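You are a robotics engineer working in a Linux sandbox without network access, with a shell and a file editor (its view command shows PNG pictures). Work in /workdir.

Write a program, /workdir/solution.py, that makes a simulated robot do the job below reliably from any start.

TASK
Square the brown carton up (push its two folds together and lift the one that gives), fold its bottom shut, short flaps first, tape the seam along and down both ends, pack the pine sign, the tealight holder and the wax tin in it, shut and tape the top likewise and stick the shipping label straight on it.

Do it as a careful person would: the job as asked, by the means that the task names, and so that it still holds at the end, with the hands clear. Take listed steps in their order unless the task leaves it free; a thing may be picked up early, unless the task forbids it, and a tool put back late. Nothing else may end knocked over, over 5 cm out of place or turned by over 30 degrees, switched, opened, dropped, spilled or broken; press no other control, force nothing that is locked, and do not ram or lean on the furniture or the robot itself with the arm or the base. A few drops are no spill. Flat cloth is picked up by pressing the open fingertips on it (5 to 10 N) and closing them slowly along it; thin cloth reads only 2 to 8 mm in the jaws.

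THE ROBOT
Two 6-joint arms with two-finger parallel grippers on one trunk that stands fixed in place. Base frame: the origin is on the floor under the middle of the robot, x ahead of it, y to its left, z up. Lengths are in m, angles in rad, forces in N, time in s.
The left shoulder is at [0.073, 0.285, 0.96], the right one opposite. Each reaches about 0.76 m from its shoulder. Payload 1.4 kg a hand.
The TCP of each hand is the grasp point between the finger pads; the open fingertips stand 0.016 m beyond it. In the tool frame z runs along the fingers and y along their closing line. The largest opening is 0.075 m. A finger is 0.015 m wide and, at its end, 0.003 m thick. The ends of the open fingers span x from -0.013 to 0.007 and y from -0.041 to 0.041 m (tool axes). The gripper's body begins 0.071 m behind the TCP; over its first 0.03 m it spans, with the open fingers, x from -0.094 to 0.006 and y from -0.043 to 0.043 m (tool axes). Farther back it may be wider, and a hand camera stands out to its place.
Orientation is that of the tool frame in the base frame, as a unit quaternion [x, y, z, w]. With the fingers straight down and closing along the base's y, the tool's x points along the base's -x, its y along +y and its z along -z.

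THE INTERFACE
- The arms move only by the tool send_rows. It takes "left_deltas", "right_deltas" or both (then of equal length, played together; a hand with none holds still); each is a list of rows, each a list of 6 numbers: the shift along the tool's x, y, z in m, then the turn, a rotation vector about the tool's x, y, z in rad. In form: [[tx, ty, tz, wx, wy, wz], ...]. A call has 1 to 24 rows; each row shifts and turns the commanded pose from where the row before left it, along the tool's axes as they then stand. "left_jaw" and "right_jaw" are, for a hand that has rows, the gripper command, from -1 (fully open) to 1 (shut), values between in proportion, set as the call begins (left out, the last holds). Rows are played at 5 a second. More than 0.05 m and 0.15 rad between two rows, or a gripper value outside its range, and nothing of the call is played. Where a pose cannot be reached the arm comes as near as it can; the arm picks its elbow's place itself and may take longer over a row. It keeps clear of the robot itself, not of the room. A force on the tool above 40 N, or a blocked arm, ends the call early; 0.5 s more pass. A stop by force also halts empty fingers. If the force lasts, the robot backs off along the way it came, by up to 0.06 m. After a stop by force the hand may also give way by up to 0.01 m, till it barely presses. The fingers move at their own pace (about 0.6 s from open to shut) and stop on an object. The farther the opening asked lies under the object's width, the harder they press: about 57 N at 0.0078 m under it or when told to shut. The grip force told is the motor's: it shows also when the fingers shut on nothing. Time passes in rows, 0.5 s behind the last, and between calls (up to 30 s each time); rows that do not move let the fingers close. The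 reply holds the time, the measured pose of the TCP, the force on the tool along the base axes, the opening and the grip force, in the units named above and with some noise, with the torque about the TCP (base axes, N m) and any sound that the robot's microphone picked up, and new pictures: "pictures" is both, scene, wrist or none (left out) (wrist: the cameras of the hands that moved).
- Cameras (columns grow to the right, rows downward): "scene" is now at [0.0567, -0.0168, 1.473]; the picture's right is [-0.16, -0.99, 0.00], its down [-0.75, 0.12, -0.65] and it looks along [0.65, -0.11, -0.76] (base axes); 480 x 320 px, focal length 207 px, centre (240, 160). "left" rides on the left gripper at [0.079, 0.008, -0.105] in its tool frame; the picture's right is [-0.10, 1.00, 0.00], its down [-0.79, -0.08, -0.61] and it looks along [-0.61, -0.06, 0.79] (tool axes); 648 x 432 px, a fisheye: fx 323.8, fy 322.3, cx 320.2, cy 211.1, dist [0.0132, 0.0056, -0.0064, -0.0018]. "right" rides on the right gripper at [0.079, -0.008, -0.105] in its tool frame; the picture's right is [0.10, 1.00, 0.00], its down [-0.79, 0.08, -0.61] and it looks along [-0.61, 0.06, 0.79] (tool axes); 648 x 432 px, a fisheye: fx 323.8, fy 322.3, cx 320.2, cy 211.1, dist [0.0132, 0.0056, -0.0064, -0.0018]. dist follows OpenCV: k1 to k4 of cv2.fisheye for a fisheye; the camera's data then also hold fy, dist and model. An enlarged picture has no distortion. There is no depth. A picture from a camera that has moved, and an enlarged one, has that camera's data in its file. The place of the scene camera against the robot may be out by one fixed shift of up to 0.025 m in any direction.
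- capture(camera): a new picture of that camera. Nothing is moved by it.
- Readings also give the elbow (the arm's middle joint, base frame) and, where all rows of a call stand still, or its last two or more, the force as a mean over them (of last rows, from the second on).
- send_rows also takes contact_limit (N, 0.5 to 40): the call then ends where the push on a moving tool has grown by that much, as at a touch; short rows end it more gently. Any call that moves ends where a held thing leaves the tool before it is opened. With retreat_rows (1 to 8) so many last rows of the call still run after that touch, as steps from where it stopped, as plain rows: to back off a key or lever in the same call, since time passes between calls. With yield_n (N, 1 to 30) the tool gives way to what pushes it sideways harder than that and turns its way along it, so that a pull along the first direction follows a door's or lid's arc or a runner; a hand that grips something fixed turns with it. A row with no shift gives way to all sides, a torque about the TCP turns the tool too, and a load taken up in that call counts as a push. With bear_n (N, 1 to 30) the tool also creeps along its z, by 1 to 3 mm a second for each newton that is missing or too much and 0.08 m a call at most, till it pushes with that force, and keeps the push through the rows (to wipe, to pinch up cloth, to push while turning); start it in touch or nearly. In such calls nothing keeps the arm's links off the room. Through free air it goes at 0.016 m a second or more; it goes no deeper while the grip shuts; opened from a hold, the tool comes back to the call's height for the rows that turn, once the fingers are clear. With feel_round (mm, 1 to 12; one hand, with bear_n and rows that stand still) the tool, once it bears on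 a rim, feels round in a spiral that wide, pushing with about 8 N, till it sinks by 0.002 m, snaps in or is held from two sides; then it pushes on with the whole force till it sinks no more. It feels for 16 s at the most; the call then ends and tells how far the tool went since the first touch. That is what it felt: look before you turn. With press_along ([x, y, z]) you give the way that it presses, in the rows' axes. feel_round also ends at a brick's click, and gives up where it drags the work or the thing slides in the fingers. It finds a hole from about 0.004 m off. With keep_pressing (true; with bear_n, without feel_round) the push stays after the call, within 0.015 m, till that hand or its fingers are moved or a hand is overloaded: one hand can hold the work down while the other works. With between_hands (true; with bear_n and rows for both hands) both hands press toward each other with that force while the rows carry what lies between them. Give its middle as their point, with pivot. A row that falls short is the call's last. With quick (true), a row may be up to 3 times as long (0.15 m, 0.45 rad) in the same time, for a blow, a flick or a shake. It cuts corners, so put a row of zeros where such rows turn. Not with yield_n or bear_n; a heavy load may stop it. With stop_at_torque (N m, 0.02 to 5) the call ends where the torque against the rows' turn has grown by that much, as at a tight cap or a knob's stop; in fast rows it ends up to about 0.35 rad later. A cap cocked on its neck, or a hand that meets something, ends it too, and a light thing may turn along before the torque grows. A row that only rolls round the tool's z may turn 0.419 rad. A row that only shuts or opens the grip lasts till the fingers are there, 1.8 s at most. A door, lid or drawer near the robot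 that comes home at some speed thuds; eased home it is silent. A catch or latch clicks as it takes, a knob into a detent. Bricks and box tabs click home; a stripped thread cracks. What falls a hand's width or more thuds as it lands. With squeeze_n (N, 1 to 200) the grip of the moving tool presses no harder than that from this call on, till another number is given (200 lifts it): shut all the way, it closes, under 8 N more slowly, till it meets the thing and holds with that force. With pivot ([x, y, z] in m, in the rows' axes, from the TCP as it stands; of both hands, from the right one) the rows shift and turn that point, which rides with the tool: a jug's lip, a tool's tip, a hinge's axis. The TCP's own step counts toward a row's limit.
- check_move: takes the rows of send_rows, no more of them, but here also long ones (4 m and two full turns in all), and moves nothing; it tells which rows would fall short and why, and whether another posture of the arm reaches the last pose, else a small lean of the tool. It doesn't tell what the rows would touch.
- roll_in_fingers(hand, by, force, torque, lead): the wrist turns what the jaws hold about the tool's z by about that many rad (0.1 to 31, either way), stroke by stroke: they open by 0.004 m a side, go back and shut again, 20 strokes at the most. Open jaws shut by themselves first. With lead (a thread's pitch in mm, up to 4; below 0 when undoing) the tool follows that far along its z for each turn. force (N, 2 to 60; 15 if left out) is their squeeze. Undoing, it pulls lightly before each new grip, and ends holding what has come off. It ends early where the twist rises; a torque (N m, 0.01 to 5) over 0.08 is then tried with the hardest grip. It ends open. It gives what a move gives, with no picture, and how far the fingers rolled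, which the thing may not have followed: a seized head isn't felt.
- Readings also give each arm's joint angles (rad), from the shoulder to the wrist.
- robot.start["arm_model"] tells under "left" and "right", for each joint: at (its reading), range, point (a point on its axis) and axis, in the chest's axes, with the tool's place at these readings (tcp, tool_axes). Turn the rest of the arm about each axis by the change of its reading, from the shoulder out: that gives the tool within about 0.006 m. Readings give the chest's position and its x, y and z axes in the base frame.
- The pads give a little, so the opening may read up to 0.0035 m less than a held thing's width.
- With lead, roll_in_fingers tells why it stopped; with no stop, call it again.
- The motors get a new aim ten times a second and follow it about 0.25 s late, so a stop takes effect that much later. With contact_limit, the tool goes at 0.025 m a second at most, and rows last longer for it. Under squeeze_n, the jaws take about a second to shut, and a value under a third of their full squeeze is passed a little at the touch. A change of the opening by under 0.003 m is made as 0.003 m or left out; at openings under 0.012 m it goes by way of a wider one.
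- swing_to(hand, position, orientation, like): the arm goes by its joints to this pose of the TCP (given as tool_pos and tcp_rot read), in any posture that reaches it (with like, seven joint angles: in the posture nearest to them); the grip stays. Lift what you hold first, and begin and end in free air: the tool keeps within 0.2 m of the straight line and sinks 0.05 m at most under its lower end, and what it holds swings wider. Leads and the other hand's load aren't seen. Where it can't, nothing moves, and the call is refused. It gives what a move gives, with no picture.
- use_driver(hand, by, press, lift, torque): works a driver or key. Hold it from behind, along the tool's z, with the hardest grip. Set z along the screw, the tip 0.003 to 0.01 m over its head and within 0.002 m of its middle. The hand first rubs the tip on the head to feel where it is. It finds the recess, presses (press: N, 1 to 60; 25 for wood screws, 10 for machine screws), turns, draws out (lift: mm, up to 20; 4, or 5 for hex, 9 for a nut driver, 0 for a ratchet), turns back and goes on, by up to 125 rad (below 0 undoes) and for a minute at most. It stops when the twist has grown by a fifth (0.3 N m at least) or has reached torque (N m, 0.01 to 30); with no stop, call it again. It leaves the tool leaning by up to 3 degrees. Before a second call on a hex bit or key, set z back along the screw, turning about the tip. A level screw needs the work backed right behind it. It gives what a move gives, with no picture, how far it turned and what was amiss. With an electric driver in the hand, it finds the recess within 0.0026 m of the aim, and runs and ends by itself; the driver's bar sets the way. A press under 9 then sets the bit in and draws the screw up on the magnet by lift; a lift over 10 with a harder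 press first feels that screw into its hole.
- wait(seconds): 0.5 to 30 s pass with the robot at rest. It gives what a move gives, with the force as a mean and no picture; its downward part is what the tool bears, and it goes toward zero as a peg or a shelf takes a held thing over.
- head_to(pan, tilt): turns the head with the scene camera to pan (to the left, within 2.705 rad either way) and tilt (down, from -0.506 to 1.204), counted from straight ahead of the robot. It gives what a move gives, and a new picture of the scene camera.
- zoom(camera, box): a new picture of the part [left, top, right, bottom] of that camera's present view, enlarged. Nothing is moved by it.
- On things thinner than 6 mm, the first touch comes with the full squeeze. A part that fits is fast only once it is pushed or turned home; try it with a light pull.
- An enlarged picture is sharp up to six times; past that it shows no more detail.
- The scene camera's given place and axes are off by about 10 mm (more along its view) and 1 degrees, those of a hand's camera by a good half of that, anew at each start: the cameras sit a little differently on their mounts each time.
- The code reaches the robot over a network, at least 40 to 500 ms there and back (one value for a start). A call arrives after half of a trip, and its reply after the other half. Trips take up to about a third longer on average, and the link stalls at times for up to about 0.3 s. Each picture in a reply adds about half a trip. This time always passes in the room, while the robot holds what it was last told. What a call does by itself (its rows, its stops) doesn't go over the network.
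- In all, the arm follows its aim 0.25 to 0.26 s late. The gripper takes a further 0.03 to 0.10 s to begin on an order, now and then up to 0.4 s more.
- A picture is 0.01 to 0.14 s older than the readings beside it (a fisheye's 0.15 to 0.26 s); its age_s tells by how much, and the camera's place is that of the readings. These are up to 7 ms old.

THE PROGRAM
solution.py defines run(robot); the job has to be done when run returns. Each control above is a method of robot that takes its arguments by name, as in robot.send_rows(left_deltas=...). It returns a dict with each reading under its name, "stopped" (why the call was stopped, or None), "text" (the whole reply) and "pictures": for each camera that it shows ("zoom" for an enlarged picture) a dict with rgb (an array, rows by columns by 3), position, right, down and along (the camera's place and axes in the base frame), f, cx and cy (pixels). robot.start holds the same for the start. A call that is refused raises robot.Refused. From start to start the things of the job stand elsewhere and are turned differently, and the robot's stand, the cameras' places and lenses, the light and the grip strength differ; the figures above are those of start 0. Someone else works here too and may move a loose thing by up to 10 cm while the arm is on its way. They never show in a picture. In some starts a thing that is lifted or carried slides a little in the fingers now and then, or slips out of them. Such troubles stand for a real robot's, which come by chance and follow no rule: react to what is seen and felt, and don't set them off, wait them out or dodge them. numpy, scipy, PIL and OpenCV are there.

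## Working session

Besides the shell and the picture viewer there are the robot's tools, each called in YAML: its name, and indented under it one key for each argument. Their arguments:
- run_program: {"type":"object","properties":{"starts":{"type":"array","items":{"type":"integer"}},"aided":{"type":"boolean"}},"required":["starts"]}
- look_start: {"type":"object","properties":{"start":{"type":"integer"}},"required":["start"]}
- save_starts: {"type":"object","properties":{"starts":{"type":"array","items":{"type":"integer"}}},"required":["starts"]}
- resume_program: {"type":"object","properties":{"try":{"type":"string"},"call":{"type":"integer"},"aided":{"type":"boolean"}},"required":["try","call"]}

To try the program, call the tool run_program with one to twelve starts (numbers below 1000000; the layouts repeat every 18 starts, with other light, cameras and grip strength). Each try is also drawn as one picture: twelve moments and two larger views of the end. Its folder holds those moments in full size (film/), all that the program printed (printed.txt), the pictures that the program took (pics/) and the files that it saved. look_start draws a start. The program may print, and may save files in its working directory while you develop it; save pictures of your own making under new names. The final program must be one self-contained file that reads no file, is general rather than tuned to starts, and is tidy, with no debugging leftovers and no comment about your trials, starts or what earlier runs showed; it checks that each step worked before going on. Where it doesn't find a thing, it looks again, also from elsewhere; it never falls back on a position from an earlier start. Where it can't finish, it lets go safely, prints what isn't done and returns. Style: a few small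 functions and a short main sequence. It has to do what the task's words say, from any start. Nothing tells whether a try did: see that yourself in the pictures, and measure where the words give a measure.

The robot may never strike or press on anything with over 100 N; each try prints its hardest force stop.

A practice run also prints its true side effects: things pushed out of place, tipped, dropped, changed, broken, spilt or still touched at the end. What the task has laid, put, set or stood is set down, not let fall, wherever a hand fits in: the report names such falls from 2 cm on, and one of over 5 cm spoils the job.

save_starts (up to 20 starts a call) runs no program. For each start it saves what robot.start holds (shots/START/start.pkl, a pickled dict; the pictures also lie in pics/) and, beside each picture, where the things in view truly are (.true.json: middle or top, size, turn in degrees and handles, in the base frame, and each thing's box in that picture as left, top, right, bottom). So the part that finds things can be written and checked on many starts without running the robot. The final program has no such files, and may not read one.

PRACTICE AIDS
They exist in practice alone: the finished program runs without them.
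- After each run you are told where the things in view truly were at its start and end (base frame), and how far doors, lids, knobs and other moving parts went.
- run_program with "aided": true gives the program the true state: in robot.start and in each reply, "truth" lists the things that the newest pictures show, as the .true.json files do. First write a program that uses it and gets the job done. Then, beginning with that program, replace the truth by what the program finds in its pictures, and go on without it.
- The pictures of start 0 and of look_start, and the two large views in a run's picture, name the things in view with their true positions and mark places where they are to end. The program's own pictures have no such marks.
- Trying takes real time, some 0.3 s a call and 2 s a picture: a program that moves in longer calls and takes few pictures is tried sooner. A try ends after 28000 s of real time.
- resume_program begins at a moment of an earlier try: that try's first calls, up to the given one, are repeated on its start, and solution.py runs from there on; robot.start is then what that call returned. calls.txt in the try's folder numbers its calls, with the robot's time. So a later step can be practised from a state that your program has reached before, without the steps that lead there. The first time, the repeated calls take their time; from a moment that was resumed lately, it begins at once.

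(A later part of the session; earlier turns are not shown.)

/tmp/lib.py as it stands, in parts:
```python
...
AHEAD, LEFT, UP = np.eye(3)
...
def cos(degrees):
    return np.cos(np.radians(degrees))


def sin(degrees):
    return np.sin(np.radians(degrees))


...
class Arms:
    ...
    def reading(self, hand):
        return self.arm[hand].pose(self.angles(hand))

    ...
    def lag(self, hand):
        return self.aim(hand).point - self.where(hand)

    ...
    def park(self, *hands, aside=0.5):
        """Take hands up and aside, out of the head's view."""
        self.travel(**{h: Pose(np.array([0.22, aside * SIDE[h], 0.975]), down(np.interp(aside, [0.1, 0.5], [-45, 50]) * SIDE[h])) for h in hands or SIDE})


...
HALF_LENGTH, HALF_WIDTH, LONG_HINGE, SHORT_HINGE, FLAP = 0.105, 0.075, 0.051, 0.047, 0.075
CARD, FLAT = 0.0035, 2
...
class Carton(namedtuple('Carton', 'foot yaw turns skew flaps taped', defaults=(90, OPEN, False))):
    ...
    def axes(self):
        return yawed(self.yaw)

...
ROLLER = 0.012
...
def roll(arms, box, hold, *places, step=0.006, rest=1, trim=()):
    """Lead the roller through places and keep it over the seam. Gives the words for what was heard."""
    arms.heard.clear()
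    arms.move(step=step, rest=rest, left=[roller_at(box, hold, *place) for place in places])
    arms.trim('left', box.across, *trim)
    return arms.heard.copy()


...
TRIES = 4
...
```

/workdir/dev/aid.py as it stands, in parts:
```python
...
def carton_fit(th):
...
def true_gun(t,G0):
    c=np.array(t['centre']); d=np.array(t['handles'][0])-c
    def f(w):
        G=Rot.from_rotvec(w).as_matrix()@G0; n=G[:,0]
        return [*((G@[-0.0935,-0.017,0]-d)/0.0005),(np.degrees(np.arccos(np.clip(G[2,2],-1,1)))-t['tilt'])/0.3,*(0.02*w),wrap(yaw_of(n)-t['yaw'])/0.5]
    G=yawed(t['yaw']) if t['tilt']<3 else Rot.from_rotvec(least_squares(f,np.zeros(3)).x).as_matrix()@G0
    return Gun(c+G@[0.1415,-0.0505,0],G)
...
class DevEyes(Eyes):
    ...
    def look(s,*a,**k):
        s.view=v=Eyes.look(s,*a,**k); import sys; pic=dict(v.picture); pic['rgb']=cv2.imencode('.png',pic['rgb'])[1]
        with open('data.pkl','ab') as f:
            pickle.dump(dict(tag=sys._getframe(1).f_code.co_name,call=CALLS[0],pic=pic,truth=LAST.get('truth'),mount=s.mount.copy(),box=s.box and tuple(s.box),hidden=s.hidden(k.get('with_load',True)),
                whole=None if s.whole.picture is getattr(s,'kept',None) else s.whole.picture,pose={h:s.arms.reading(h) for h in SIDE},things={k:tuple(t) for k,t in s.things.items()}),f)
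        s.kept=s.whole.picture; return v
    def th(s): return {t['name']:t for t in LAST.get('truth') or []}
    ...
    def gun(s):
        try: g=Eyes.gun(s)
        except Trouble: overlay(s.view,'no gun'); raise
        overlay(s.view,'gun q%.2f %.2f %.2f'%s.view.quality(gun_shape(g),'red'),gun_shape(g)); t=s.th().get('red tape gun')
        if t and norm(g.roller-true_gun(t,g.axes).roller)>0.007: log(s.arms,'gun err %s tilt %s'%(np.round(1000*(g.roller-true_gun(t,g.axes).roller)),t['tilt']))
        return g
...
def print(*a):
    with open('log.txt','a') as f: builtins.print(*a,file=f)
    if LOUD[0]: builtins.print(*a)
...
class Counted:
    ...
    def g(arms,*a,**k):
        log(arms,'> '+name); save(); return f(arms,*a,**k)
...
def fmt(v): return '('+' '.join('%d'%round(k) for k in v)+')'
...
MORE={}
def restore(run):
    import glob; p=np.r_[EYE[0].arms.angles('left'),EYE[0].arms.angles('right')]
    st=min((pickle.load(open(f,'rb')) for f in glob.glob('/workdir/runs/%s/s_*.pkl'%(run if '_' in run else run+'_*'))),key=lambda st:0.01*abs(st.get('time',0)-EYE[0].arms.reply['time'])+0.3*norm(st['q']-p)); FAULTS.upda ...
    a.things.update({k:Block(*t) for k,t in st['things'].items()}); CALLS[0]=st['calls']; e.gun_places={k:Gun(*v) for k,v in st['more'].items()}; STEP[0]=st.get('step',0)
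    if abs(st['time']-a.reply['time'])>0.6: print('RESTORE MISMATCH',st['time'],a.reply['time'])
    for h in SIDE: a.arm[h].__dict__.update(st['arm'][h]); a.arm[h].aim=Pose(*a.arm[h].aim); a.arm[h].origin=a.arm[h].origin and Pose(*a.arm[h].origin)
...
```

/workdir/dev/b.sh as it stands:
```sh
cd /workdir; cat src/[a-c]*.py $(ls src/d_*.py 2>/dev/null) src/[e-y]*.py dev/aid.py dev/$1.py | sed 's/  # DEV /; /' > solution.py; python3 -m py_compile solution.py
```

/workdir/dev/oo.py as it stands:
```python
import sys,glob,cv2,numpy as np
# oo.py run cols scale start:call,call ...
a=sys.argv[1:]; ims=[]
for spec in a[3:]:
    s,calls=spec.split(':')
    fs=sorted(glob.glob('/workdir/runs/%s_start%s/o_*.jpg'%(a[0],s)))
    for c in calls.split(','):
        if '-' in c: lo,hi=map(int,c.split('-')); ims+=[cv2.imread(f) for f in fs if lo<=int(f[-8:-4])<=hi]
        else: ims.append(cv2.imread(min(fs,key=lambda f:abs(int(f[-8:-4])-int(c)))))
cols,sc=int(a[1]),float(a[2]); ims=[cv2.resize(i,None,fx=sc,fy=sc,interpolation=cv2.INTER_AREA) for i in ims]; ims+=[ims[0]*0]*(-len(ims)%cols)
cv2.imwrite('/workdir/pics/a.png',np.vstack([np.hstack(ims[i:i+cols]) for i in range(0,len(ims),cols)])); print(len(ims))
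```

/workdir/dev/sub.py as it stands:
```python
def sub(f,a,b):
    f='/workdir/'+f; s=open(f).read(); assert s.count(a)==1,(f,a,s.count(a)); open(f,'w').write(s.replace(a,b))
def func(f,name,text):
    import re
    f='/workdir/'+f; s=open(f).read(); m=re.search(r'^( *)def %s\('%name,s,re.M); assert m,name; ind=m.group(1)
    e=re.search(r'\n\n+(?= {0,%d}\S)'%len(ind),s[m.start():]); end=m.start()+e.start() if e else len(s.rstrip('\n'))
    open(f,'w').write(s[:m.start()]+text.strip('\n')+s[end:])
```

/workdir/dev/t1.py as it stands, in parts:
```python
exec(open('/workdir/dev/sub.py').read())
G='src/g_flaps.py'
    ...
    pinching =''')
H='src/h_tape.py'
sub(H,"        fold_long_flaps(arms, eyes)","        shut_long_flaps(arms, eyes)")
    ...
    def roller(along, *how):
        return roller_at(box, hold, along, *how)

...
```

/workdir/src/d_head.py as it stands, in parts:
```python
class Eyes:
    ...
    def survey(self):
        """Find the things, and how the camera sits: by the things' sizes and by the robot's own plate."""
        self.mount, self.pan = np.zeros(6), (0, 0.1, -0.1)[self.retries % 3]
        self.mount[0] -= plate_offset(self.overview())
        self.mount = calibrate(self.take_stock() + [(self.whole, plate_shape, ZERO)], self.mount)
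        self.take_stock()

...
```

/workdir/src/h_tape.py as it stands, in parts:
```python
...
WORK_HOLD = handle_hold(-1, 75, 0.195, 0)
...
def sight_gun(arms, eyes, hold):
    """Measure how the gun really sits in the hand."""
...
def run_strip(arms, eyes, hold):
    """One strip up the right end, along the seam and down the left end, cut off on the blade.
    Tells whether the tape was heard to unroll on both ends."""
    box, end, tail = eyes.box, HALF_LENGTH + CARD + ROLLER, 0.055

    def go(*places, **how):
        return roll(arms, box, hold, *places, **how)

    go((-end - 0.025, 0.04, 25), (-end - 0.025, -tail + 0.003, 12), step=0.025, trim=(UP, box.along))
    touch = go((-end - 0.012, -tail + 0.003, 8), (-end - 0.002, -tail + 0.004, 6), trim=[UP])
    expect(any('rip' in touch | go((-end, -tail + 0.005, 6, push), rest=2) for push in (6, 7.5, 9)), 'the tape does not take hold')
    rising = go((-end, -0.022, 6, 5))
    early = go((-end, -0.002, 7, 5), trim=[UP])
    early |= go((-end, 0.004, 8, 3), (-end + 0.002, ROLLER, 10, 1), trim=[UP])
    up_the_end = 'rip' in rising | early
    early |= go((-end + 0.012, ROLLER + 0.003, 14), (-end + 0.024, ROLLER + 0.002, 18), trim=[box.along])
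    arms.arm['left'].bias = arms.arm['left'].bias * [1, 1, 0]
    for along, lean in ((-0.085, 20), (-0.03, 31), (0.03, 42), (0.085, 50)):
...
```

resume_program:
  try: "217_start313"
  call: 549
  aided: false

```text
start 313: the program ran to its end; ended at 1023 s after 16 calls; force stops 0; side effects: tape gun is still touched; order carton front top is still touched; tape gun does not stay where it was left; picture: runs/220_start313/film.png
truly, at the start (base frame, m): pine sign middle [0.495, -0.566, 0.764], turned 175.0 degrees; brown carton inside top [0.409, -0.025, 0.818], turned -86.0 degrees; tealight holder middle [0.461, -0.44, 0.775], turned 169.0 degrees; wax tin middle [0.558, -0.453, 0.769], turned 173.0 degrees; shipping label middle [0.563, 0.333, 0.83], turned -93.0 degrees; brown carton left bottom flap middle [0.367, 0.003, 0.748], turned to 0.0 degrees (shut 90.0, open 0.0); brown carton front bottom flap middle [0.365, -0.028, 0.742], turned to 0.0 degrees (shut 90.0, open 0.0); brown carton left wall middle [0.452, 0.008, 0.748], turned to 2.0 degrees (shut 90.0, open 0.0); brown carton back bottom flap middle [0.375, -0.177, 0.751], turned to 0.0 degrees (shut 90.0, open 0.0); brown carton right bottom flap middle [0.381, -0.207, 0.744], turned to -0.0 degrees (shut 90.0, open 0.0); brown carton left top flap middle [0.537, 0.014, 0.748], turned to 0.0 degrees (shut 90.0, open 0.0); brown carton back wall middle [0.464, -0.171, 0.751], turned to 178.0 degrees (shut 90.0, open 0.0); red tape gun middle [0.484, 0.197, 0.784], turned -3.0 degrees; brown carton front top flap middle [0.543, -0.016, 0.742], turned to 0.0 degrees (shut 90.0, open 0.0); red work board middle [0.504, -0.496, 0.747], turned 173.0 degrees; brown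 carton back top flap middle [0.553, -0.166, 0.751], turned to 0.0 degrees (shut 90.0, open 0.0)
truly, at the end (base frame, m): brown carton middle [0.48, -0.075, 0.792], turned -127.0 degrees; shipping label middle [0.563, 0.333, 0.83], turned -93.0 degrees; brown carton front top flap middle [0.449, -0.052, 0.843], turned to 90.3 degrees (shut 90.0, open 0.0); brown carton right top flap middle [0.375, -0.085, 0.836], turned to 94.3 degrees (shut 90.0, open 0.0); red tape gun middle [0.326, -0.155, 0.946], turned -131.0 degrees; brown carton back top flap middle [0.385, -0.009, 0.843], turned to 90.3 degrees (shut 90.0, open 0.0); brown carton right wall middle [0.353, -0.116, 0.792], turned to 88.4 degrees (shut 90.0, open 0.0); brown carton left top flap middle [0.459, 0.024, 0.838], turned to 92.5 degrees (shut 90.0, open 0.0); brown carton back wall middle [0.354, 0.014, 0.793], turned to 91.6 degrees (shut 90.0, open 0.0); brown carton left wall middle [0.481, 0.056, 0.793], turned to 88.4 degrees (shut 90.0, open 0.0); carton leaflet middle [0.751, -0.165, 0.873], turned -89.0 degrees; black work board middle [0.494, 0.264, 0.747], turned -93.0 degrees; red work board middle [0.504, -0.496, 0.747], turned 173.0 degrees
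truly, parts that move: brown carton left bottom flap turns from 90 (shut) to 0 (open) degrees: 0 at the start, 0 to 0 on the way, 0 at the end; brown carton front bottom flap turns from 90 (shut) to 0 (open) degrees: 0 at the start, 0 to 0 on the way, 0 at the end; brown carton left wall turns from 90 (shut) to 0 (open) degrees: 2 at the start, 2 to 88.4 on the way, 88.4 at the end; brown carton back bottom flap turns from 90 (shut) to 0 (open) degrees: 0 at the start, 0 to 0 on the way, 0 at the end; brown carton right bottom flap turns from 90 (shut) to 0 (open) degrees: -0 at the start, -0 to -0 on the way, -0 at the end; brown carton left top flap turns from 90 (shut) to 0 (open) degrees: 0 at the start, 0 to 92.5 on the way, 92.5 at the end; brown carton back wall turns from 90 (shut) to 0 (open) degrees: 178 at the start, 91.6 to 178 on the way, 91.6 at the end; brown carton front top flap turns from 90 (shut) to 0 (open) degrees: 0 at the start, 0 to 90.4 on the way, 90.3 at the end
1008 #550 held gun off [-2. -8. -1.] [-2. -1.  1.] true ?
every row is in reach
[[ 0.039  0.012  0.004 -0.036  0.036  0.082]
 [ 0.025 -0.001  0.003 -0.019  0.004  0.048]
 [ 0.025 -0.002  0.003 -0.019  0.005  0.049]
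 [ 0.026 -0.003  0.003 -0.019  0.006  0.05 ]]
0 (-2 -9 3) [-0.97  0.03  1.98 -0.24  0.2  -0.47] (np.int64(29), np.int64(20)) 0.105 [-0.1, 2.4, -2.5] [2.6, 0.1, 16.4]
1 (-3 -7 -3) [-0.99  0.04  1.98 -0.26  0.22 -0.45] (np.int64(29), np.int64(20)) 0.105 [-0.6, 0.5, -0.5] [2.5, -0.2, 16.3]
2 (-4 -6 -5) [-1.    0.05  1.99 -0.28  0.23 -0.44] (np.int64(29), np.int64(20)) 0.1 [0.9, 1.0, 1.1] [1.5, -0.6, 17.0]
3 (-5 -4 -3) [-1.02  0.07  2.01 -0.31  0.25 -0.42] (np.int64(29), np.int64(20)) 0.094 [0.5, 0.0, 0.8] [2.5, -0.1, 16.3]
4 (-5 -5 -5) [-1.03  0.08  2.01 -0.32  0.27 -0.42] (np.int64(29), np.int64(20)) 0.09 [1.1, 0.1, -0.2] [1.4, -0.1, 16.3]
5 (-5 -5 -4) [-1.04  0.09  2.02 -0.34  0.29 -0.4 ] (np.int64(29), np.int64(20)) 0.085 [1.1, 1.0, 0.6] [2.0, -1.1, 17.0]
6 (-6 -5 -4) [-1.06  0.11  2.03 -0.37  0.31 -0.38] (np.int64(29), np.int64(20)) 0.081 [1.0, 0.0, 1.0] [1.9, 0.0, 17.0]
7 (-5 -6 -3) [-1.07  0.13  2.04 -0.39  0.33 -0.37] (np.int64(29), np.int64(20)) 0.076 [1.0, 0.1, 0.6] [1.3, -0.5, 17.4]
8 (-5 -7 -4) [-1.08  0.14  2.05 -0.41  0.34 -0.36] (np.int64(29), np.int64(20)) 0.073 [1.1, 0.6, 0.4] [1.9, -0.8, 16.5]
9 (-5 -7 -4) [-1.09  0.16  2.05 -0.42  0.36 -0.35] (np.int64(29), np.int64(20)) 0.069 [0.6, 0.2, 0.5] [1.5, -0.6, 16.7]
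10 (-5 -6 -4) [-1.11  0.18  2.06 -0.45  0.38 -0.33] (np.int64(29), np.int64(20)) 0.067 [1.1, 0.0, -0.2] [1.8, -0.3, 16.1]
11 (-5 -6 -4) [-1.12  0.2   2.06 -0.47  0.4  -0.32] (np.int64(29), np.int64(20)) 0.064 [1.1, 0.7, 0.7] [2.5, -1.1, 16.2]
```

```bash
cd /workdir; python3 - <<'E'
exec(open('/workdir/dev/sub.py').read())
sub('src/h_tape.py','''    go((-end - 0.025, 0.04, 25), (-end - 0.025, -tail + 0.003, 12), step=0.025, trim=(UP, box.along))
''','''    go((-end - 0.025, 0.04, 25), step=0.02)
    go((-end - 0.025, -tail + 0.003, 12), step=0.01, trim=(UP, box.along))
''')
E
cat > dev/m3.py <<'E'
LOUD=[1]; TRACE={'roll'}; SHOW='none'; TRIES=1
def main(arms,eyes):
    restore('217_start313')
    hold=sight_gun(arms,eyes,WORK_HOLD)
    print(run_strip(arms,eyes,hold))
E
sh dev/b.sh m3
```

```text
(no output)
```

resume_program:
  try: "217_start313"
  call: 549
  aided: false

```text
start 313: the program ran to its end; ended at 1054 s after 24 calls; force stops 0; side effects: tape gun is still touched; order carton front top is still touched; picture: runs/221_start313/film.png
truly, at the start (base frame, m): pine sign middle [0.495, -0.566, 0.764], turned 175.0 degrees; brown carton inside top [0.409, -0.025, 0.818], turned -86.0 degrees; tealight holder middle [0.461, -0.44, 0.775], turned 169.0 degrees; wax tin middle [0.558, -0.453, 0.769], turned 173.0 degrees; shipping label middle [0.563, 0.333, 0.83], turned -93.0 degrees; brown carton left bottom flap middle [0.367, 0.003, 0.748], turned to 0.0 degrees (shut 90.0, open 0.0); brown carton front bottom flap middle [0.365, -0.028, 0.742], turned to 0.0 degrees (shut 90.0, open 0.0); brown carton left wall middle [0.452, 0.008, 0.748], turned to 2.0 degrees (shut 90.0, open 0.0); brown carton back bottom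 flap middle [0.375, -0.177, 0.751], turned to 0.0 degrees (shut 90.0, open 0.0); brown carton right bottom flap middle [0.381, -0.207, 0.744], turned to -0.0 degrees (shut 90.0, open 0.0); brown carton left top flap middle [0.537, 0.014, 0.748], turned to 0.0 degrees (shut 90.0, open 0.0); brown carton back wall middle [0.464, -0.171, 0.751], turned to 178.0 degrees (shut 90.0, open 0.0); red tape gun middle [0.484, 0.197, 0.784], turned -3.0 degrees; brown carton front top flap middle [0.543, -0.016, 0.742], turned to 0.0 degrees (shut 90.0, open 0.0); red work board middle [0.504, -0.496, 0.747], turned 173.0 degrees; brown carton back top flap middle [0.553, -0.166, 0.751], turned to 0.0 degrees (shut 90.0, open 0.0)
truly, at the end (base frame, m): brown carton middle [0.483, -0.077, 0.792], turned -129.0 degrees; shipping label middle [0.563, 0.333, 0.83], turned -93.0 degrees; brown carton right top flap middle [0.378, -0.082, 0.836], turned to 94.2 degrees (shut 90.0, open 0.0); brown carton right wall middle [0.355, -0.112, 0.792], turned to 88.4 degrees (shut 90.0, open 0.0); red tape gun middle [0.529, 0.112, 1.043], turned -132.0 degrees; brown carton front top flap middle [0.453, -0.052, 0.843], turned to 90.5 degrees (shut 90.0, open 0.0); brown carton back top flap middle [0.391, -0.007, 0.843], turned to 90.2 degrees (shut 90.0, open 0.0); brown carton back wall middle [0.361, 0.017, 0.792], turned to 91.6 degrees (shut 90.0, open 0.0); brown carton left top flap middle [0.466, 0.023, 0.837], turned to 92.9 degrees (shut 90.0, open 0.0); brown carton left wall middle [0.49, 0.053, 0.792], turned to 88.4 degrees (shut 90.0, open 0.0); label feeder middle [0.589, 0.331, 0.792], turned -93.0 degrees; black work board middle [0.494, 0.264, 0.747], turned -93.0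 degrees; carton leaflet middle [0.751, -0.165, 0.873], turned -89.0 degrees; red work board middle [0.504, -0.496, 0.747], turned 173.0 degrees
truly, parts that move: brown carton left bottom flap turns from 90 (shut) to 0 (open) degrees: 0 at the start, 0 to 0 on the way, 0 at the end; brown carton front bottom flap turns from 90 (shut) to 0 (open) degrees: 0 at the start, 0 to 0 on the way, 0 at the end; brown carton left wall turns from 90 (shut) to 0 (open) degrees: 2 at the start, 2 to 88.4 on the way, 88.4 at the end; brown carton back bottom flap turns from 90 (shut) to 0 (open) degrees: 0 at the start, 0 to 0 on the way, 0 at the end; brown carton right bottom flap turns from 90 (shut) to 0 (open) degrees: -0 at the start, -0 to -0 on the way, -0 at the end; brown carton left top flap turns from 90 (shut) to 0 (open) degrees: 0 at the start, 0 to 92.9 on the way, 92.9 at the end; brown carton back wall turns from 90 (shut) to 0 (open) degrees: 178 at the start, 91.6 to 178 on the way, 91.6 at the end; brown carton front top flap turns from 90 (shut) to 0 (open) degrees: 0 at the start, 0 to 90.5 on the way, 90.5 at the end
1008 #550 held gun off [-2. -8. -1.] [-2. -1.  1.] true ?
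1008 #550 > run_strip
1010 #551  .roll L(-2 -11 -2)
1013 #552  .roll L(-4 -7 -3)
1015 #553  .roll L(-1 5 -3)
     #554 heard: rip
1016 #554  .roll L(-4 -3 -1)
     #555 heard: rip
1018 #555  .roll L(-1 -8 16)
1020 #556  .roll L(1 -9 19)
     #557 heard: rip
1021 #557  .roll L(-13 -11 0)
1023 #558  .roll L(-3 -2 -5)
     #559 heard: rip
1024 #559  .roll L(5 6 3)
     #560 heard: rip
1026 #560  .roll L(-1 -2 3)
     #561 heard: rip
1028 #561  .roll L(0 -1 2)
     #562 heard: rip
1030 #562  .roll L(2 0 1)
1034 #564 BOX 3 (0.422 -0.035) y-39 a90[90 90 90 90] ?
     #567 heard: rip
1040 #567  .roll L(-3 -2 1)
1042 #568  .roll L(1 1 -3)
     #569 heard: rip
1044 #569  .roll L(9 6 -4)
     #570 heard: rip, snap, rip
1045 #570  .roll L(10 6 1)
     #571 heard: rip, snap
1048 #571  .roll L(-7 14 -4)
1051 #572  .roll L(0 -2 12)
True
```

```bash
cd /workdir; for s in 309 310 320; do echo == $s; grep -B14 -A3 "^Trouble.*take hold" runs/217_start$s/log.txt | cut -c1-150; done; grep -c "take hold" runs/21[0-7]*/log.txt | grep -v ":0"
```

```text
== 309
 461 #255 BOX 1 (0.383 0.015) y-33 a88[87 90 90 90]
 461 #255 > pick_gun
 461 #256 gun err [ 8. -4.  0.] tilt 0
 466 #258 gun err [ 8. -4.  0.] tilt 0
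 468 #259 pick held up -1
 479 #266 held gun off [ 73. -50.  17.] [-10. -16.   9.] true [ 78. -41.  11.]
 479 #266 > tack
     #268 heard: rip
     #269 heard: rip
     #270 heard: rip
     #271 heard: snap
 494 #274 BOX 1 (0.384 0.017) y-33 a90[90 90 90 90]
 506 #279 held gun off [-34.  22. -13.] [ 5.  6. -3.] true [-14.  26. -46.]
 506 #279 > run_strip
Trouble shutting and taping the bottom: the tape does not take hold
#284 T seal>run_strip: the tape does not take hold
 515 #285 > let_go
 530 #291 down 22 held up 1 F(-4 -6 6)
== 310
 626 #306 BOX 1 (0.442 -0.023) y-30 a87[88 91 90 90]
 626 #306 > pick_gun
 626 #307 gun err [  1. -10.   0.] tilt 0
 631 #309 gun err [  1. -10.   0.] tilt 0
 634 #310 pick held up 1
 647 #317 held gun off [ 2. -7.  1.] [-1. -1.  0.] true [2. 1. 2.]
 647 #317 > tack
     #319 heard: rip
     #320 heard: rip
     #321 heard: rip
     #322 heard: snap
 661 #325 BOX 1 (0.444 -0.019) y-31 a90[90 90 90 90] TRUE 1 (0.442 -0.016) y-31 a87[90 90 93 93]
 675 #330 held gun off [-3.  1. -2.] [ 0. -0.  1.] true [-2.  8. -2.]
 675 #330 > run_strip
Trouble shutting and taping the bottom: the tape does not take hold
#335 T seal>run_strip: the tape does not take hold
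 685 #336 > let_go
 702 #342 down 22 held up 3 F(-1 -1 -1)
== 320
 469 #246 BOX 1 (0.351 -0.014) y-31 a93[87 90 90 90] TRUE 1 (0.351 -0.015) y-31 a92[90 89 92 98]
 469 #246 > pick_gun
 475 #250 pick held up -0
 480 #254 BOX 1 (0.351 -0.014) y-31 a93[87 90 90 90] TRUE 1 (0.351 -0.015) y-31 a93[90 89 92 98]
 487 #257 held gun off [-1.  1. -0.] [-1. -1.  2.] true [-0.  0.  1.]
 487 #257 > tack
     #259 heard: rip
     #260 heard: rip
     #261 heard: rip
     #262 heard: snap
 501 #264 BOX 1 (0.351 -0.013) y-31 a93[87 91 90 90] TRUE 1 (0.351 -0.015) y-31 a93[90 90 92 98]
 501 #265 BOX 1 (0.350 -0.016) y-31 a90[90 90 90 90] TRUE 1 (0.351 -0.015) y-31 a93[90 90 92 98]
 514 #270 held gun off [-4. -0.  0.] [ 0.  0. -0.] true [-4. -1. -3.]
 514 #270 > run_strip
Trouble shutting and taping the bottom: the tape does not take hold
#275 T seal>run_strip: the tape does not take hold
 523 #276 > let_go
 538 #282 down 22 held up -3 F(1 -2 -1)
runs/217_start309/log.txt:2
runs/217_start310/log.txt:2
runs/217_start320/log.txt:2
```

```bash
cd /workdir; cat > dev/m3.py <<'E'
LOUD=[1]; TRACE={'roll'}; SHOW='zoom'; TRIES=1; FORCES=True
def main(arms,eyes):
    restore('217_start320')
    hold=sight_gun(arms,eyes,WORK_HOLD); MORE['hold']=hold
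    print(run_strip(arms,eyes,hold))
E
sh dev/b.sh m3; sed -n '/#276 > let_go/,/STRIP/p' runs/217_start320/log.txt | grep -v "down " | cut -c1-150
```

```text
 523 #276 > let_go
 552 #294 BOX 1 (0.362 -0.012) y-36 a90[90 90 90 90] ?
 557 #298 > pick_gun
 563 #302 pick held up -1
 574 #309 held gun off [-1.  1. -0.] [-1. -1.  2.] true [ 0.  1. -1.]
 583 #313 held gun off [-4.  1. -1.] [ 1.  0. -1.] true [-2. -0. -2.]
 583 #313 > run_strip
     #316 heard: rip
     #317 heard: rip
     #318 heard: rip
     #321 heard: rip
     #322 heard: rip
     #323 heard: rip
     #324 heard: rip
 608 #326 BOX 1 (0.366 -0.010) y-39 a90[90 90 90 90] TRUE 1 (0.366 -0.009) y-39 a92[90 90 91 98]
     #329 heard: rip
     #331 heard: rip
     #332 heard: rip
     #333 heard: snap
STRIP True
```

resume_program:
  try: "217_start320"
  call: 270
  aided: true

```text
start 320: the program ran to its end; ended at 530 s after 14 calls; force stops 0; side effects: tape gun is still touched; order carton back bottom is still touched; picture: runs/222_start320/film.png
truly, at the start (base frame, m): brown carton middle [0.33, -0.005, 0.742], turned -90.0 degrees; pine sign middle [0.267, -0.421, 0.764], turned 57.0 degrees; brown carton inside top [0.285, -0.005, 0.818], turned -90.0 degrees; tealight holder middle [0.394, -0.45, 0.775], turned 51.0 degrees; wax tin middle [0.337, -0.53, 0.769], turned 55.0 degrees; shipping label middle [0.405, 0.357, 0.83], turned -90.0 degrees; label feeder middle [0.431, 0.357, 0.792], turned -90.0 degrees; brown carton back wall middle [0.33, -0.155, 0.751], turned to 178.0 degrees (shut 90.0, open 0.0); black work board middle [0.34, 0.285, 0.747], turned -90.0 degrees; red tape gun middle [0.333, 0.217, 0.784], turned 0.0 degrees; brown carton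 back bottom flap middle [0.241, -0.155, 0.751], turned to 0.0 degrees (shut 90.0, open 0.0); brown carton back top flap middle [0.419, -0.155, 0.751], turned to 0.0 degrees (shut 90.0, open 0.0); red work board middle [0.324, -0.462, 0.747], turned 55.0 degrees; brown carton front bottom flap middle [0.241, -0.005, 0.742], turned to 0.0 degrees (shut 90.0, open 0.0); brown carton front top flap middle [0.419, -0.005, 0.742], turned to 0.0 degrees (shut 90.0, open 0.0); brown carton left wall middle [0.33, 0.025, 0.748], turned to 2.0 degrees (shut 90.0, open 0.0)
truly, at the end (base frame, m): brown carton middle [0.296, 0.03, 0.867], turned -126.0 degrees; pine sign middle [0.267, -0.421, 0.764], turned 57.0 degrees; brown carton inside top [0.358, -0.015, 0.911], turned -126.0 degrees; tealight holder middle [0.394, -0.45, 0.775], turned 51.0 degrees; shipping label middle [0.405, 0.357, 0.83], turned -90.0 degrees; brown carton back bottom flap middle [0.393, -0.032, 0.917], turned to 90.1 degrees (shut 90.0, open 0.0); brown carton right bottom flap middle [0.318, -0.067, 0.908], turned to 97.6 degrees (shut 90.0, open 0.0); red tape gun middle [0.271, -0.143, 1.008], turned -119.0 degrees; brown carton back wall middle [0.424, -0.055, 0.866], turned to 87.7 degrees (shut 90.0, open 0.0); brown carton front bottom flap middle [0.327, 0.008, 0.917], turned to 90.3 degrees (shut 90.0, open 0.0); brown carton right wall middle [0.298, -0.099, 0.866], turned to 92.3 degrees (shut 90.0, open 0.0); brown carton left bottom flap middle [0.402, 0.043, 0.913], turned to 90.8 degrees (shut 90.0, open 0.0); brown carton back top flap middle [0.424, -0.055, 0.778], turned to 0.1 degrees (shut 90.0, open 0.0); brown carton left wall middle [0.423, 0.074, 0.866], turned to 92.3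 degrees (shut 90.0, open 0.0); brown carton front top flap middle [0.296, 0.03, 0.778], turned to 0.5 degrees (shut 90.0, open 0.0); brown carton left top flap middle [0.423, 0.074, 0.782], turned to -0.0 degrees (shut 90.0, open 0.0)
truly, parts that move: brown carton back wall turns from 90 (shut) to 0 (open) degrees: 178 at the start, 45 to 178 on the way, 87.7 at the end; brown carton back bottom flap turns from 90 (shut) to 0 (open) degrees: 0 at the start, -6.3 to 90.3 on the way, 90.1 at the end; brown carton back top flap turns from 90 (shut) to 0 (open) degrees: 0 at the start, -1.2 to 2.9 on the way, 0.1 at the end; brown carton front bottom flap turns from 90 (shut) to 0 (open) degrees: 0 at the start, -1.5 to 90.5 on the way, 90.3 at the end; brown carton front top flap turns from 90 (shut) to 0 (open) degrees: 0 at the start, -0.8 to 5.7 on the way, 0.5 at the end; brown carton left wall turns from 90 (shut) to 0 (open) degrees: 2 at the start, 2 to 135 on the way, 92.3 at the end; brown carton left top flap turns from 90 (shut) to 0 (open) degrees: 0 at the start, 0 to 0 on the way, -0 at the end; brown carton left bottom flap turns from 90 (shut) to 0 (open) degrees: 0 at the start, -44.2 to 167.6 on the way, 90.8 at the end
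 514 #271 held gun off [-4.  1. -1.] [-0. -1.  0.] true [-5.  0. -3.]
 514 #271 > run_strip
 516 #273  .roll L(-2 -13 -1)F(1 2 0) T 1 (0.351 -0.014) y-31 a93[90 90 91 98] G(-2 -132 39) rot(0 0 0) apart 42
 519 #275  .roll L(-5 -9 -2)F(1 -1 0) T 1 (0.351 -0.014) y-31 a93[90 90 91 90] G(4 -135 -52) rot(0 -1 -1) apart 37
 522 #277  .roll L(-1 -2 1)F(-1 8 -8) T 1 (0.351 -0.014) y-31 a93[90 90 91 90] G(3 -120 -54) rot(0 0 0) apart 35
 524 #279  .roll L(-4 -9 3)F(-2 -5 -5) T 1 (0.353 -0.013) y-32 a92[90 90 91 90] G(3 -119 -54) rot(-1 -1 -1) apart 34
 525 #281  .roll L(-5 -17 5)F(-3 -6 -5) T 1 (0.360 -0.013) y-36 a92[90 90 91 90] G(-1 -113 -57) rot(-1 -1 0) apart 36
 527 #283  .roll L(-6 -20 6)F(-5 -5 -6) T 1 (0.360 -0.013) y-36 a92[90 90 91 90] G(-1 -114 -57) rot(-2 -1 0) apart 36
#283 TROUBLE the tape does not take hold
```

```bash
cd /workdir; python3 dev/oo.py 222 3 1.0 320:273-283; ls runs/222_start320/*.jpg
```

```text
6
runs/222_start320/o_0271.jpg
runs/222_start320/o_0273.jpg
runs/222_start320/o_0275.jpg
runs/222_start320/o_0277.jpg
runs/222_start320/o_0279.jpg
runs/222_start320/o_0281.jpg
runs/222_start320/o_0283.jpg
```

View /workdir/pics/a.png

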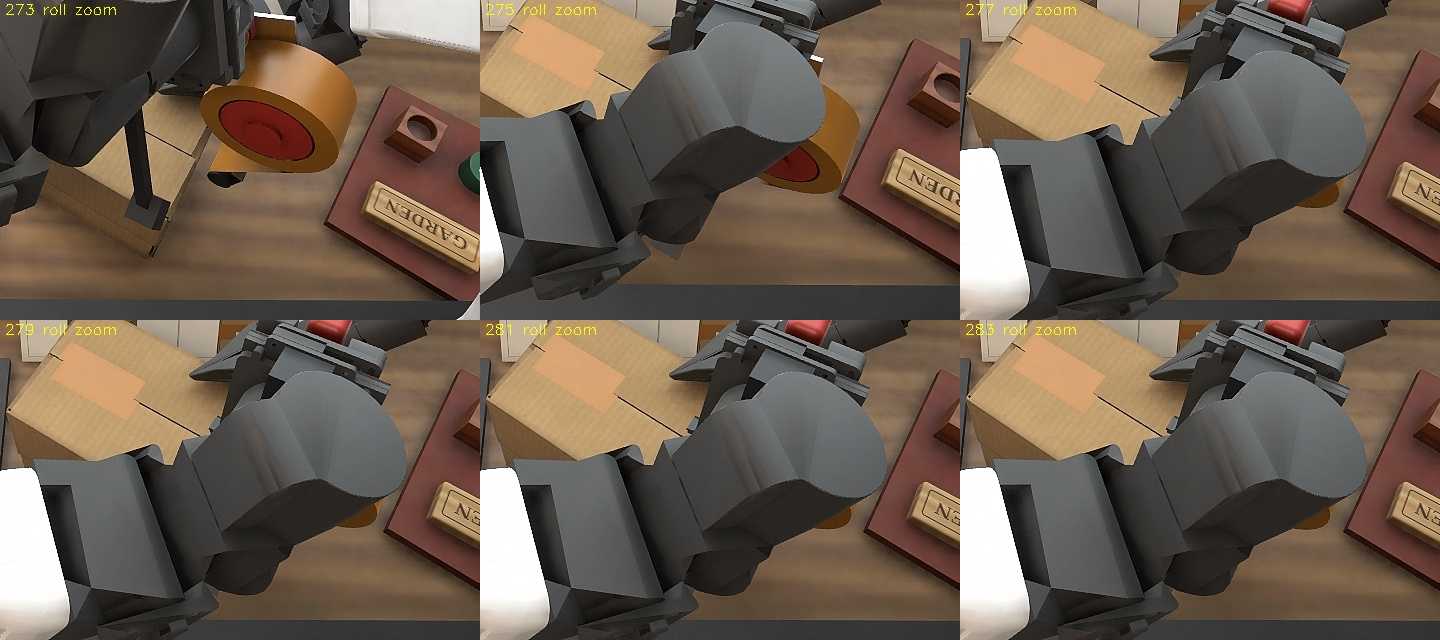

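```bash
cd /workdir; cat > dev/m3.py <<'E'
LOUD=[1]; TRACE=set(); SHOW='none'; TRIES=1; FORCES=True
def main(arms,eyes):
    restore('217_start320')
    hold=sight_gun(arms,eyes,WORK_HOLD); MORE['hold']=hold
    box, end, tail = eyes.box, HALF_LENGTH + CARD + ROLLER, 0.055
    def go(*places, **how):
        h=roll(arms, box, hold, *places, **how); eyes.look(box.top,0.2); th=eyes.th()
        o,K,a=carton_fit(th); g0=hold.gun(*arms.reading('left')); g=true_gun(th['red tape gun'],g0.axes)
        w=th.get('brown carton right wall'); n=np.sin(np.radians(a))*K[:,1]+np.cos(np.radians(a))*K[:,2]
        print(places[-1][2:],'gap %.1f'%(1000*((o-0.105*K[:,1]-g.roller)@n-CARD-ROLLER)),'lean %.1f read %.1f twist %.1f'%(-np.degrees(np.arcsin(g.axes[:,0]@n)),-np.degrees(np.arcsin(g0.axes[:,0]@box.along)),np.degrees(np.arcsin(g.axes[:,2]@n))),'tip %.1f'%np.degrees(np.arcsin(n[2])),fmt(1000*arms.lag('left')),h)
        return h
    go((-end - 0.025, 0.04, 25), step=0.02)
    go((-end - 0.025, -tail + 0.003, 12), step=0.01, trim=(UP, box.along))
    for lean in (6,10,14):
        touch = go((-end - 0.012, -tail + 0.003, lean+2), (-end - 0.002, -tail + 0.004, lean), trim=[UP])
        if any('rip' in touch | go((-end, -tail + 0.005, lean, push), rest=2) for push in (4, 6, 7.5, 9)): break
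E
sh dev/b.sh m3
```

```text
(no output)
```

resume_program:
  try: "217_start320"
  call: 270
  aided: true

```text
start 320: the program ran to its end; ended at 549 s after 36 calls; force stops 0; side effects: tape gun is still touched; order carton back bottom is still touched; picture: runs/223_start320/film.png
truly, at the start (base frame, m): brown carton middle [0.33, -0.005, 0.742], turned -90.0 degrees; pine sign middle [0.267, -0.421, 0.764], turned 57.0 degrees; brown carton inside top [0.285, -0.005, 0.818], turned -90.0 degrees; tealight holder middle [0.394, -0.45, 0.775], turned 51.0 degrees; wax tin middle [0.337, -0.53, 0.769], turned 55.0 degrees; shipping label middle [0.405, 0.357, 0.83], turned -90.0 degrees; label feeder middle [0.431, 0.357, 0.792], turned -90.0 degrees; brown carton back wall middle [0.33, -0.155, 0.751], turned to 178.0 degrees (shut 90.0, open 0.0); black work board middle [0.34, 0.285, 0.747], turned -90.0 degrees; red tape gun middle [0.333, 0.217, 0.784], turned 0.0 degrees; brown carton back bottom flap middle [0.241, -0.155, 0.751], turned to 0.0 degrees (shut 90.0, open 0.0); brown carton back top flap middle [0.419, -0.155, 0.751], turned to 0.0 degrees (shut 90.0, open 0.0); red work board middle [0.324, -0.462, 0.747], turned 55.0 degrees; brown carton front bottom flap middle [0.241, -0.005, 0.742], turned to 0.0 degrees (shut 90.0, open 0.0); brown carton front top flap middle [0.419, -0.005, 0.742], turned to 0.0 degrees (shut 90.0, open 0.0); brown carton left wall middle [0.33, 0.025, 0.748], turned to 2.0 degrees (shut 90.0, open 0.0)
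truly, at the end (base frame, m): brown carton middle [0.295, 0.03, 0.867], turned -125.0 degrees; pine sign middle [0.267, -0.421, 0.764], turned 57.0 degrees; brown carton inside top [0.358, -0.014, 0.911], turned -125.0 degrees; shipping label middle [0.405, 0.357, 0.83], turned -90.0 degrees; brown carton back bottom flap middle [0.393, -0.032, 0.917], turned to 89.9 degrees (shut 90.0, open 0.0); brown carton right bottom flap middle [0.318, -0.067, 0.908], turned to 97.6 degrees (shut 90.0, open 0.0); red tape gun middle [0.283, -0.129, 1.011], turned -121.0 degrees; brown carton back wall middle [0.424, -0.054, 0.866], turned to 87.9 degrees (shut 90.0, open 0.0); brown carton front bottom flap middle [0.326, 0.008, 0.917], turned to 90.2 degrees (shut 90.0, open 0.0); brown carton right wall middle [0.298, -0.099, 0.866], turned to 92.1 degrees (shut 90.0, open 0.0); brown carton left bottom flap middle [0.4, 0.043, 0.913], turned to 90.8 degrees (shut 90.0, open 0.0); brown carton left wall middle [0.421, 0.075, 0.866], turned to 92.1 degrees (shut 90.0, open 0.0); brown carton front top flap middle [0.295, 0.03, 0.778], turned to 0.5 degrees (shut 90.0, open 0.0); carton leaflet middle [0.601, -0.08, 0.873], turned -90.0 degrees; black work board middle [0.34, 0.285, 0.747], turned -90.0 degrees; red work board middle [0.324, -0.462, 0.747], turned 55.0 degrees
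truly, parts that move: brown carton back wall turns from 90 (shut) to 0 (open) degrees: 178 at the start, 87.6 to 178 on the way, 87.9 at the end; brown carton back bottom flap turns from 90 (shut) to 0 (open) degrees: 0 at the start, 0 to 90.2 on the way, 89.9 at the end; brown carton back top flap turns from 90 (shut) to 0 (open) degrees: 0 at the start, 0 to 0 on the way, 0 at the end; brown carton front bottom flap turns from 90 (shut) to 0 (open) degrees: 0 at the start, 0 to 90.5 on the way, 90.2 at the end; brown carton front top flap turns from 90 (shut) to 0 (open) degrees: 0 at the start, 0 to 0.5 on the way, 0.5 at the end; brown carton left wall turns from 90 (shut) to 0 (open) degrees: 2 at the start, 2 to 92.4 on the way, 92.1 at the end; brown carton right bottom flap turns from 90 (shut) to 0 (open) degrees: 97.6 at the start, 97.6 to 97.6 on the way, 97.6 at the end; brown carton right wall turns from 90 (shut) to 0 (open) degrees: 92.4 at the start, 92.1 to 92.4 on the way, 92.1 at the end
 514 #271 held gun off [-4.  2. -1.] [-0. -1.  0.] true [-5.  0. -3.]
(25,) gap 13.4 lean 24.9 read 24.9 twist 2.2 tip -0.0 (-2 -13 -1) set()
(12,) gap 15.7 lean 12.4 read 12.2 twist 3.0 tip 0.0 (-6 -9 -1) set()
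(6,) gap 1.6 lean 6.4 read 6.5 twist 3.3 tip 0.0 (-2 0 1) set()
(6, 4) gap 0.4 lean 6.2 read 5.5 twist 0.2 tip 0.0 (-3 -7 3) set()
(6, 6) gap 1.9 lean 5.8 read 4.4 twist -2.0 tip 0.0 (-4 -13 5) set()
(6, 7.5) gap -0.2 lean 5.3 read 3.9 twist -0.7 tip 0.0 (-4 -16 6) set()
(6, 9) gap 0.9 lean 5.7 read 3.2 twist -2.2 tip 0.0 (-6 -19 7) set()
(10,) gap 3.8 lean 9.3 read 8.5 twist -0.4 tip 0.0 (-10 -5 8) set()
(10, 4) gap 0.4 lean 8.9 read 8.0 twist -3.5 tip 0.1 (-9 -9 2) set()
(10, 6) gap 0.2 lean 8.9 read 7.8 twist -1.9 tip 0.1 (-8 -11 2) set()
(10, 7.5) gap -0.4 lean 8.6 read 7.6 twist -3.5 tip -0.0 (-8 -13 2) set()
(10, 9) gap 1.7 lean 9.6 read 7.0 twist -0.1 tip -0.0 (-8 -17 3) set()
(14,) gap 6.6 lean 13.4 read 13.0 twist -2.8 tip 0.1 (-2 -5 2) set()
(14, 4) gap 1.2 lean 12.6 read 11.4 twist -2.1 tip 0.0 (-6 -12 4) set()
(14, 6) gap 1.4 lean 12.7 read 11.3 twist -2.1 tip 0.1 (-6 -14 4) set()
(14, 7.5) gap -0.5 lean 12.2 read 11.0 twist -1.3 tip 0.1 (-6 -16 5) set()
(14, 9) gap -0.8 lean 12.1 read 10.4 twist -1.5 tip 0.0 (-8 -19 5) set()
```

```bash
cd /workdir; python3 - <<'E'
s=open('dev/m3.py').read()
s=s[:s.index('    for lean in')]+'''    for z in (-0.056,-0.05,-0.045,-0.04,-0.035,-0.03):
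        touch = go((-end - 0.012, z, 8), (-end - 0.002, z, 6), trim=[UP])
        if any('rip' in touch | go((-end, z+0.001, 6, push), rest=2) for push in (6, 7.5)): break
'''
s=s.replace("print(places[-1][2:],","print(places[-1][1:],'z %.1f'%(1000*(g.roller[2]-o[2])),'across %.1f'%(1000*(g.roller-o)@K[:,2]),")
open('dev/m3.py','w').write(s)
E
sh dev/b.sh m3
```

```text
(no output)
```

resume_program:
  try: "217_start320"
  call: 270
  aided: true

```text
start 320: the program ran to its end; ended at 532 s after 16 calls; force stops 0; side effects: tape gun is still touched; order carton back bottom is still touched; picture: runs/224_start320/film.png
truly, at the start (base frame, m): brown carton middle [0.33, -0.005, 0.742], turned -90.0 degrees; pine sign middle [0.267, -0.421, 0.764], turned 57.0 degrees; brown carton inside top [0.285, -0.005, 0.818], turned -90.0 degrees; tealight holder middle [0.394, -0.45, 0.775], turned 51.0 degrees; wax tin middle [0.337, -0.53, 0.769], turned 55.0 degrees; shipping label middle [0.405, 0.357, 0.83], turned -90.0 degrees; label feeder middle [0.431, 0.357, 0.792], turned -90.0 degrees; brown carton back wall middle [0.33, -0.155, 0.751], turned to 178.0 degrees (shut 90.0, open 0.0); black work board middle [0.34, 0.285, 0.747], turned -90.0 degrees; red tape gun middle [0.333, 0.217, 0.784], turned 0.0 degrees; brown carton back bottom flap middle [0.241, -0.155, 0.751], turned to 0.0 degrees (shut 90.0, open 0.0); brown carton back top flap middle [0.419, -0.155, 0.751], turned to 0.0 degrees (shut 90.0, open 0.0); red work board middle [0.324, -0.462, 0.747], turned 55.0 degrees; brown carton front bottom flap middle [0.241, -0.005, 0.742], turned to 0.0 degrees (shut 90.0, open 0.0); brown carton front top flap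 middle [0.419, -0.005, 0.742], turned to 0.0 degrees (shut 90.0, open 0.0); brown carton left wall middle [0.33, 0.025, 0.748], turned to 2.0 degrees (shut 90.0, open 0.0)
truly, at the end (base frame, m): brown carton middle [0.291, 0.028, 0.867], turned -124.0 degrees; pine sign middle [0.267, -0.421, 0.764], turned 57.0 degrees; brown carton inside top [0.355, -0.015, 0.911], turned -124.0 degrees; shipping label middle [0.405, 0.357, 0.83], turned -90.0 degrees; brown carton back bottom flap middle [0.39, -0.032, 0.917], turned to 90.0 degrees (shut 90.0, open 0.0); brown carton right bottom flap middle [0.317, -0.069, 0.908], turned to 97.6 degrees (shut 90.0, open 0.0); red tape gun middle [0.272, -0.147, 1.013], turned -111.0 degrees; brown carton back wall middle [0.422, -0.053, 0.866], turned to 87.7 degrees (shut 90.0, open 0.0); brown carton front bottom flap middle [0.323, 0.006, 0.917], turned to 90.3 degrees (shut 90.0, open 0.0); brown carton right wall middle [0.297, -0.101, 0.866], turned to 92.3 degrees (shut 90.0, open 0.0); brown carton left bottom flap middle [0.397, 0.043, 0.913], turned to 90.8 degrees (shut 90.0, open 0.0); brown carton left wall middle [0.417, 0.076, 0.866], turned to 92.3 degrees (shut 90.0, open 0.0); brown carton front top flap middle [0.292, 0.028, 0.778], turned to 0.5 degrees (shut 90.0, open 0.0); carton leaflet middle [0.601, -0.08, 0.873], turned -90.0 degrees; black work board middle [0.34, 0.285, 0.747], turned -90.0 degrees; red work board middle [0.324, -0.462, 0.747], turned 55.0 degrees
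truly, parts that move: brown carton back wall turns from 90 (shut) to 0 (open) degrees: 178 at the start, 87.6 to 178 on the way, 87.7 at the end; brown carton back bottom flap turns from 90 (shut) to 0 (open) degrees: 0 at the start, 0 to 90.2 on the way, 90 at the end; brown carton back top flap turns from 90 (shut) to 0 (open) degrees: 0 at the start, 0 to 0 on the way, 0 at the end; brown carton front bottom flap turns from 90 (shut) to 0 (open) degrees: 0 at the start, 0 to 90.5 on the way, 90.3 at the end; brown carton front top flap turns from 90 (shut) to 0 (open) degrees: 0 at the start, 0 to 0.5 on the way, 0.5 at the end; brown carton left wall turns from 90 (shut) to 0 (open) degrees: 2 at the start, 2 to 92.4 on the way, 92.3 at the end; brown carton right bottom flap turns from 90 (shut) to 0 (open) degrees: 97.6 at the start, 97.6 to 97.6 on the way, 97.6 at the end; brown carton right wall turns from 90 (shut) to 0 (open) degrees: 92.4 at the start, 92.3 to 92.4 on the way, 92.3 at the end
 514 #271 held gun off [-4.  2. -1.] [-0. -1.  0.] true [-5.  0. -3.]
(0.04, 25) z 93.3 across -2.1 gap 14.9 lean 25.5 read 24.9 twist 2.8 tip -0.0 (-2 -13 -2) set()
(-0.052, 12) z 0.8 across 4.0 gap 14.5 lean 12.1 read 12.0 twist 1.8 tip 0.0 (-6 -10 -2) set()
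(-0.056, 6) z -6.3 across 1.8 gap 1.0 lean 6.2 read 6.0 twist 0.9 tip 0.0 (-1 -3 1) set()
(-0.055, 6, 6) z -7.5 across 2.6 gap -0.5 lean 5.0 read 4.2 twist -0.2 tip 0.0 (-4 -12 4) set()
(-0.055, 6, 7.5) z -7.5 across 2.5 gap -0.3 lean 5.0 read 3.8 twist -0.2 tip 0.0 (-5 -15 5) set()
(-0.05, 6) z 2.6 across 7.0 gap 7.4 lean 6.4 read 5.8 twist 0.1 tip 0.1 (-4 -2 -2) set()
     #284 heard: rip
(-0.049, 6, 6) z 2.1 across 6.2 gap 1.9 lean 5.6 read 4.0 twist -0.6 tip 0.0 (-7 -12 1) {'rip', 'heard'}
```

```bash
cd /workdir; ls; ls pics | head -50; grep -il "tail" *.md dev/*.md notes* 2>/dev/null; ls runs/212_start1001/pics | head -20
```

```text
__pycache__
dev
final_212.py
pics
runs
runs_old
shots
solution.py
src
src_bak129
src_bak133
src_bak144
src_bak167
src_bak179
src_bak182
src_bak199
src_bak203
src_bak211
src_bak217
start0
tab.py
a.png
all_scene.png
b.png
000_left.json
000_left.png
000_right.json
000_right.png
000_scene.json
000_scene.png
005_scene.json
005_scene.png
006_scene.json
006_scene.png
007_zoom.json
007_zoom.png
008_zoom.json
008_zoom.png
009_zoom.json
009_zoom.png
010_zoom.json
010_zoom.png
011_scene.json
011_scene.png
```

```bash
cd /workdir; cat > dev/m3.py <<'E'
LOUD=[1]
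def main(arms,eyes):
    arms.park(); eyes.survey()
    sheet=eyes.things['leaflet']; c=sheet.middle-0.1*sheet.axes[:,0]; ims=[]
    for dz in (0.07,-0.07):
        ims.append(np.hstack([eyes.look(c+dz*sheet.axes[:,2]+dy*sheet.axes[:,1],0.075).picture['rgb'] for dy in (0.1,-0.1)]))
    cv2.imwrite('/tmp/leaf.png',np.vstack(ims)[...,::-1]); cv2.imwrite('leaf.png',np.vstack(ims)[...,::-1])
E
sh dev/b.sh m3
```

```text
(no output)
```

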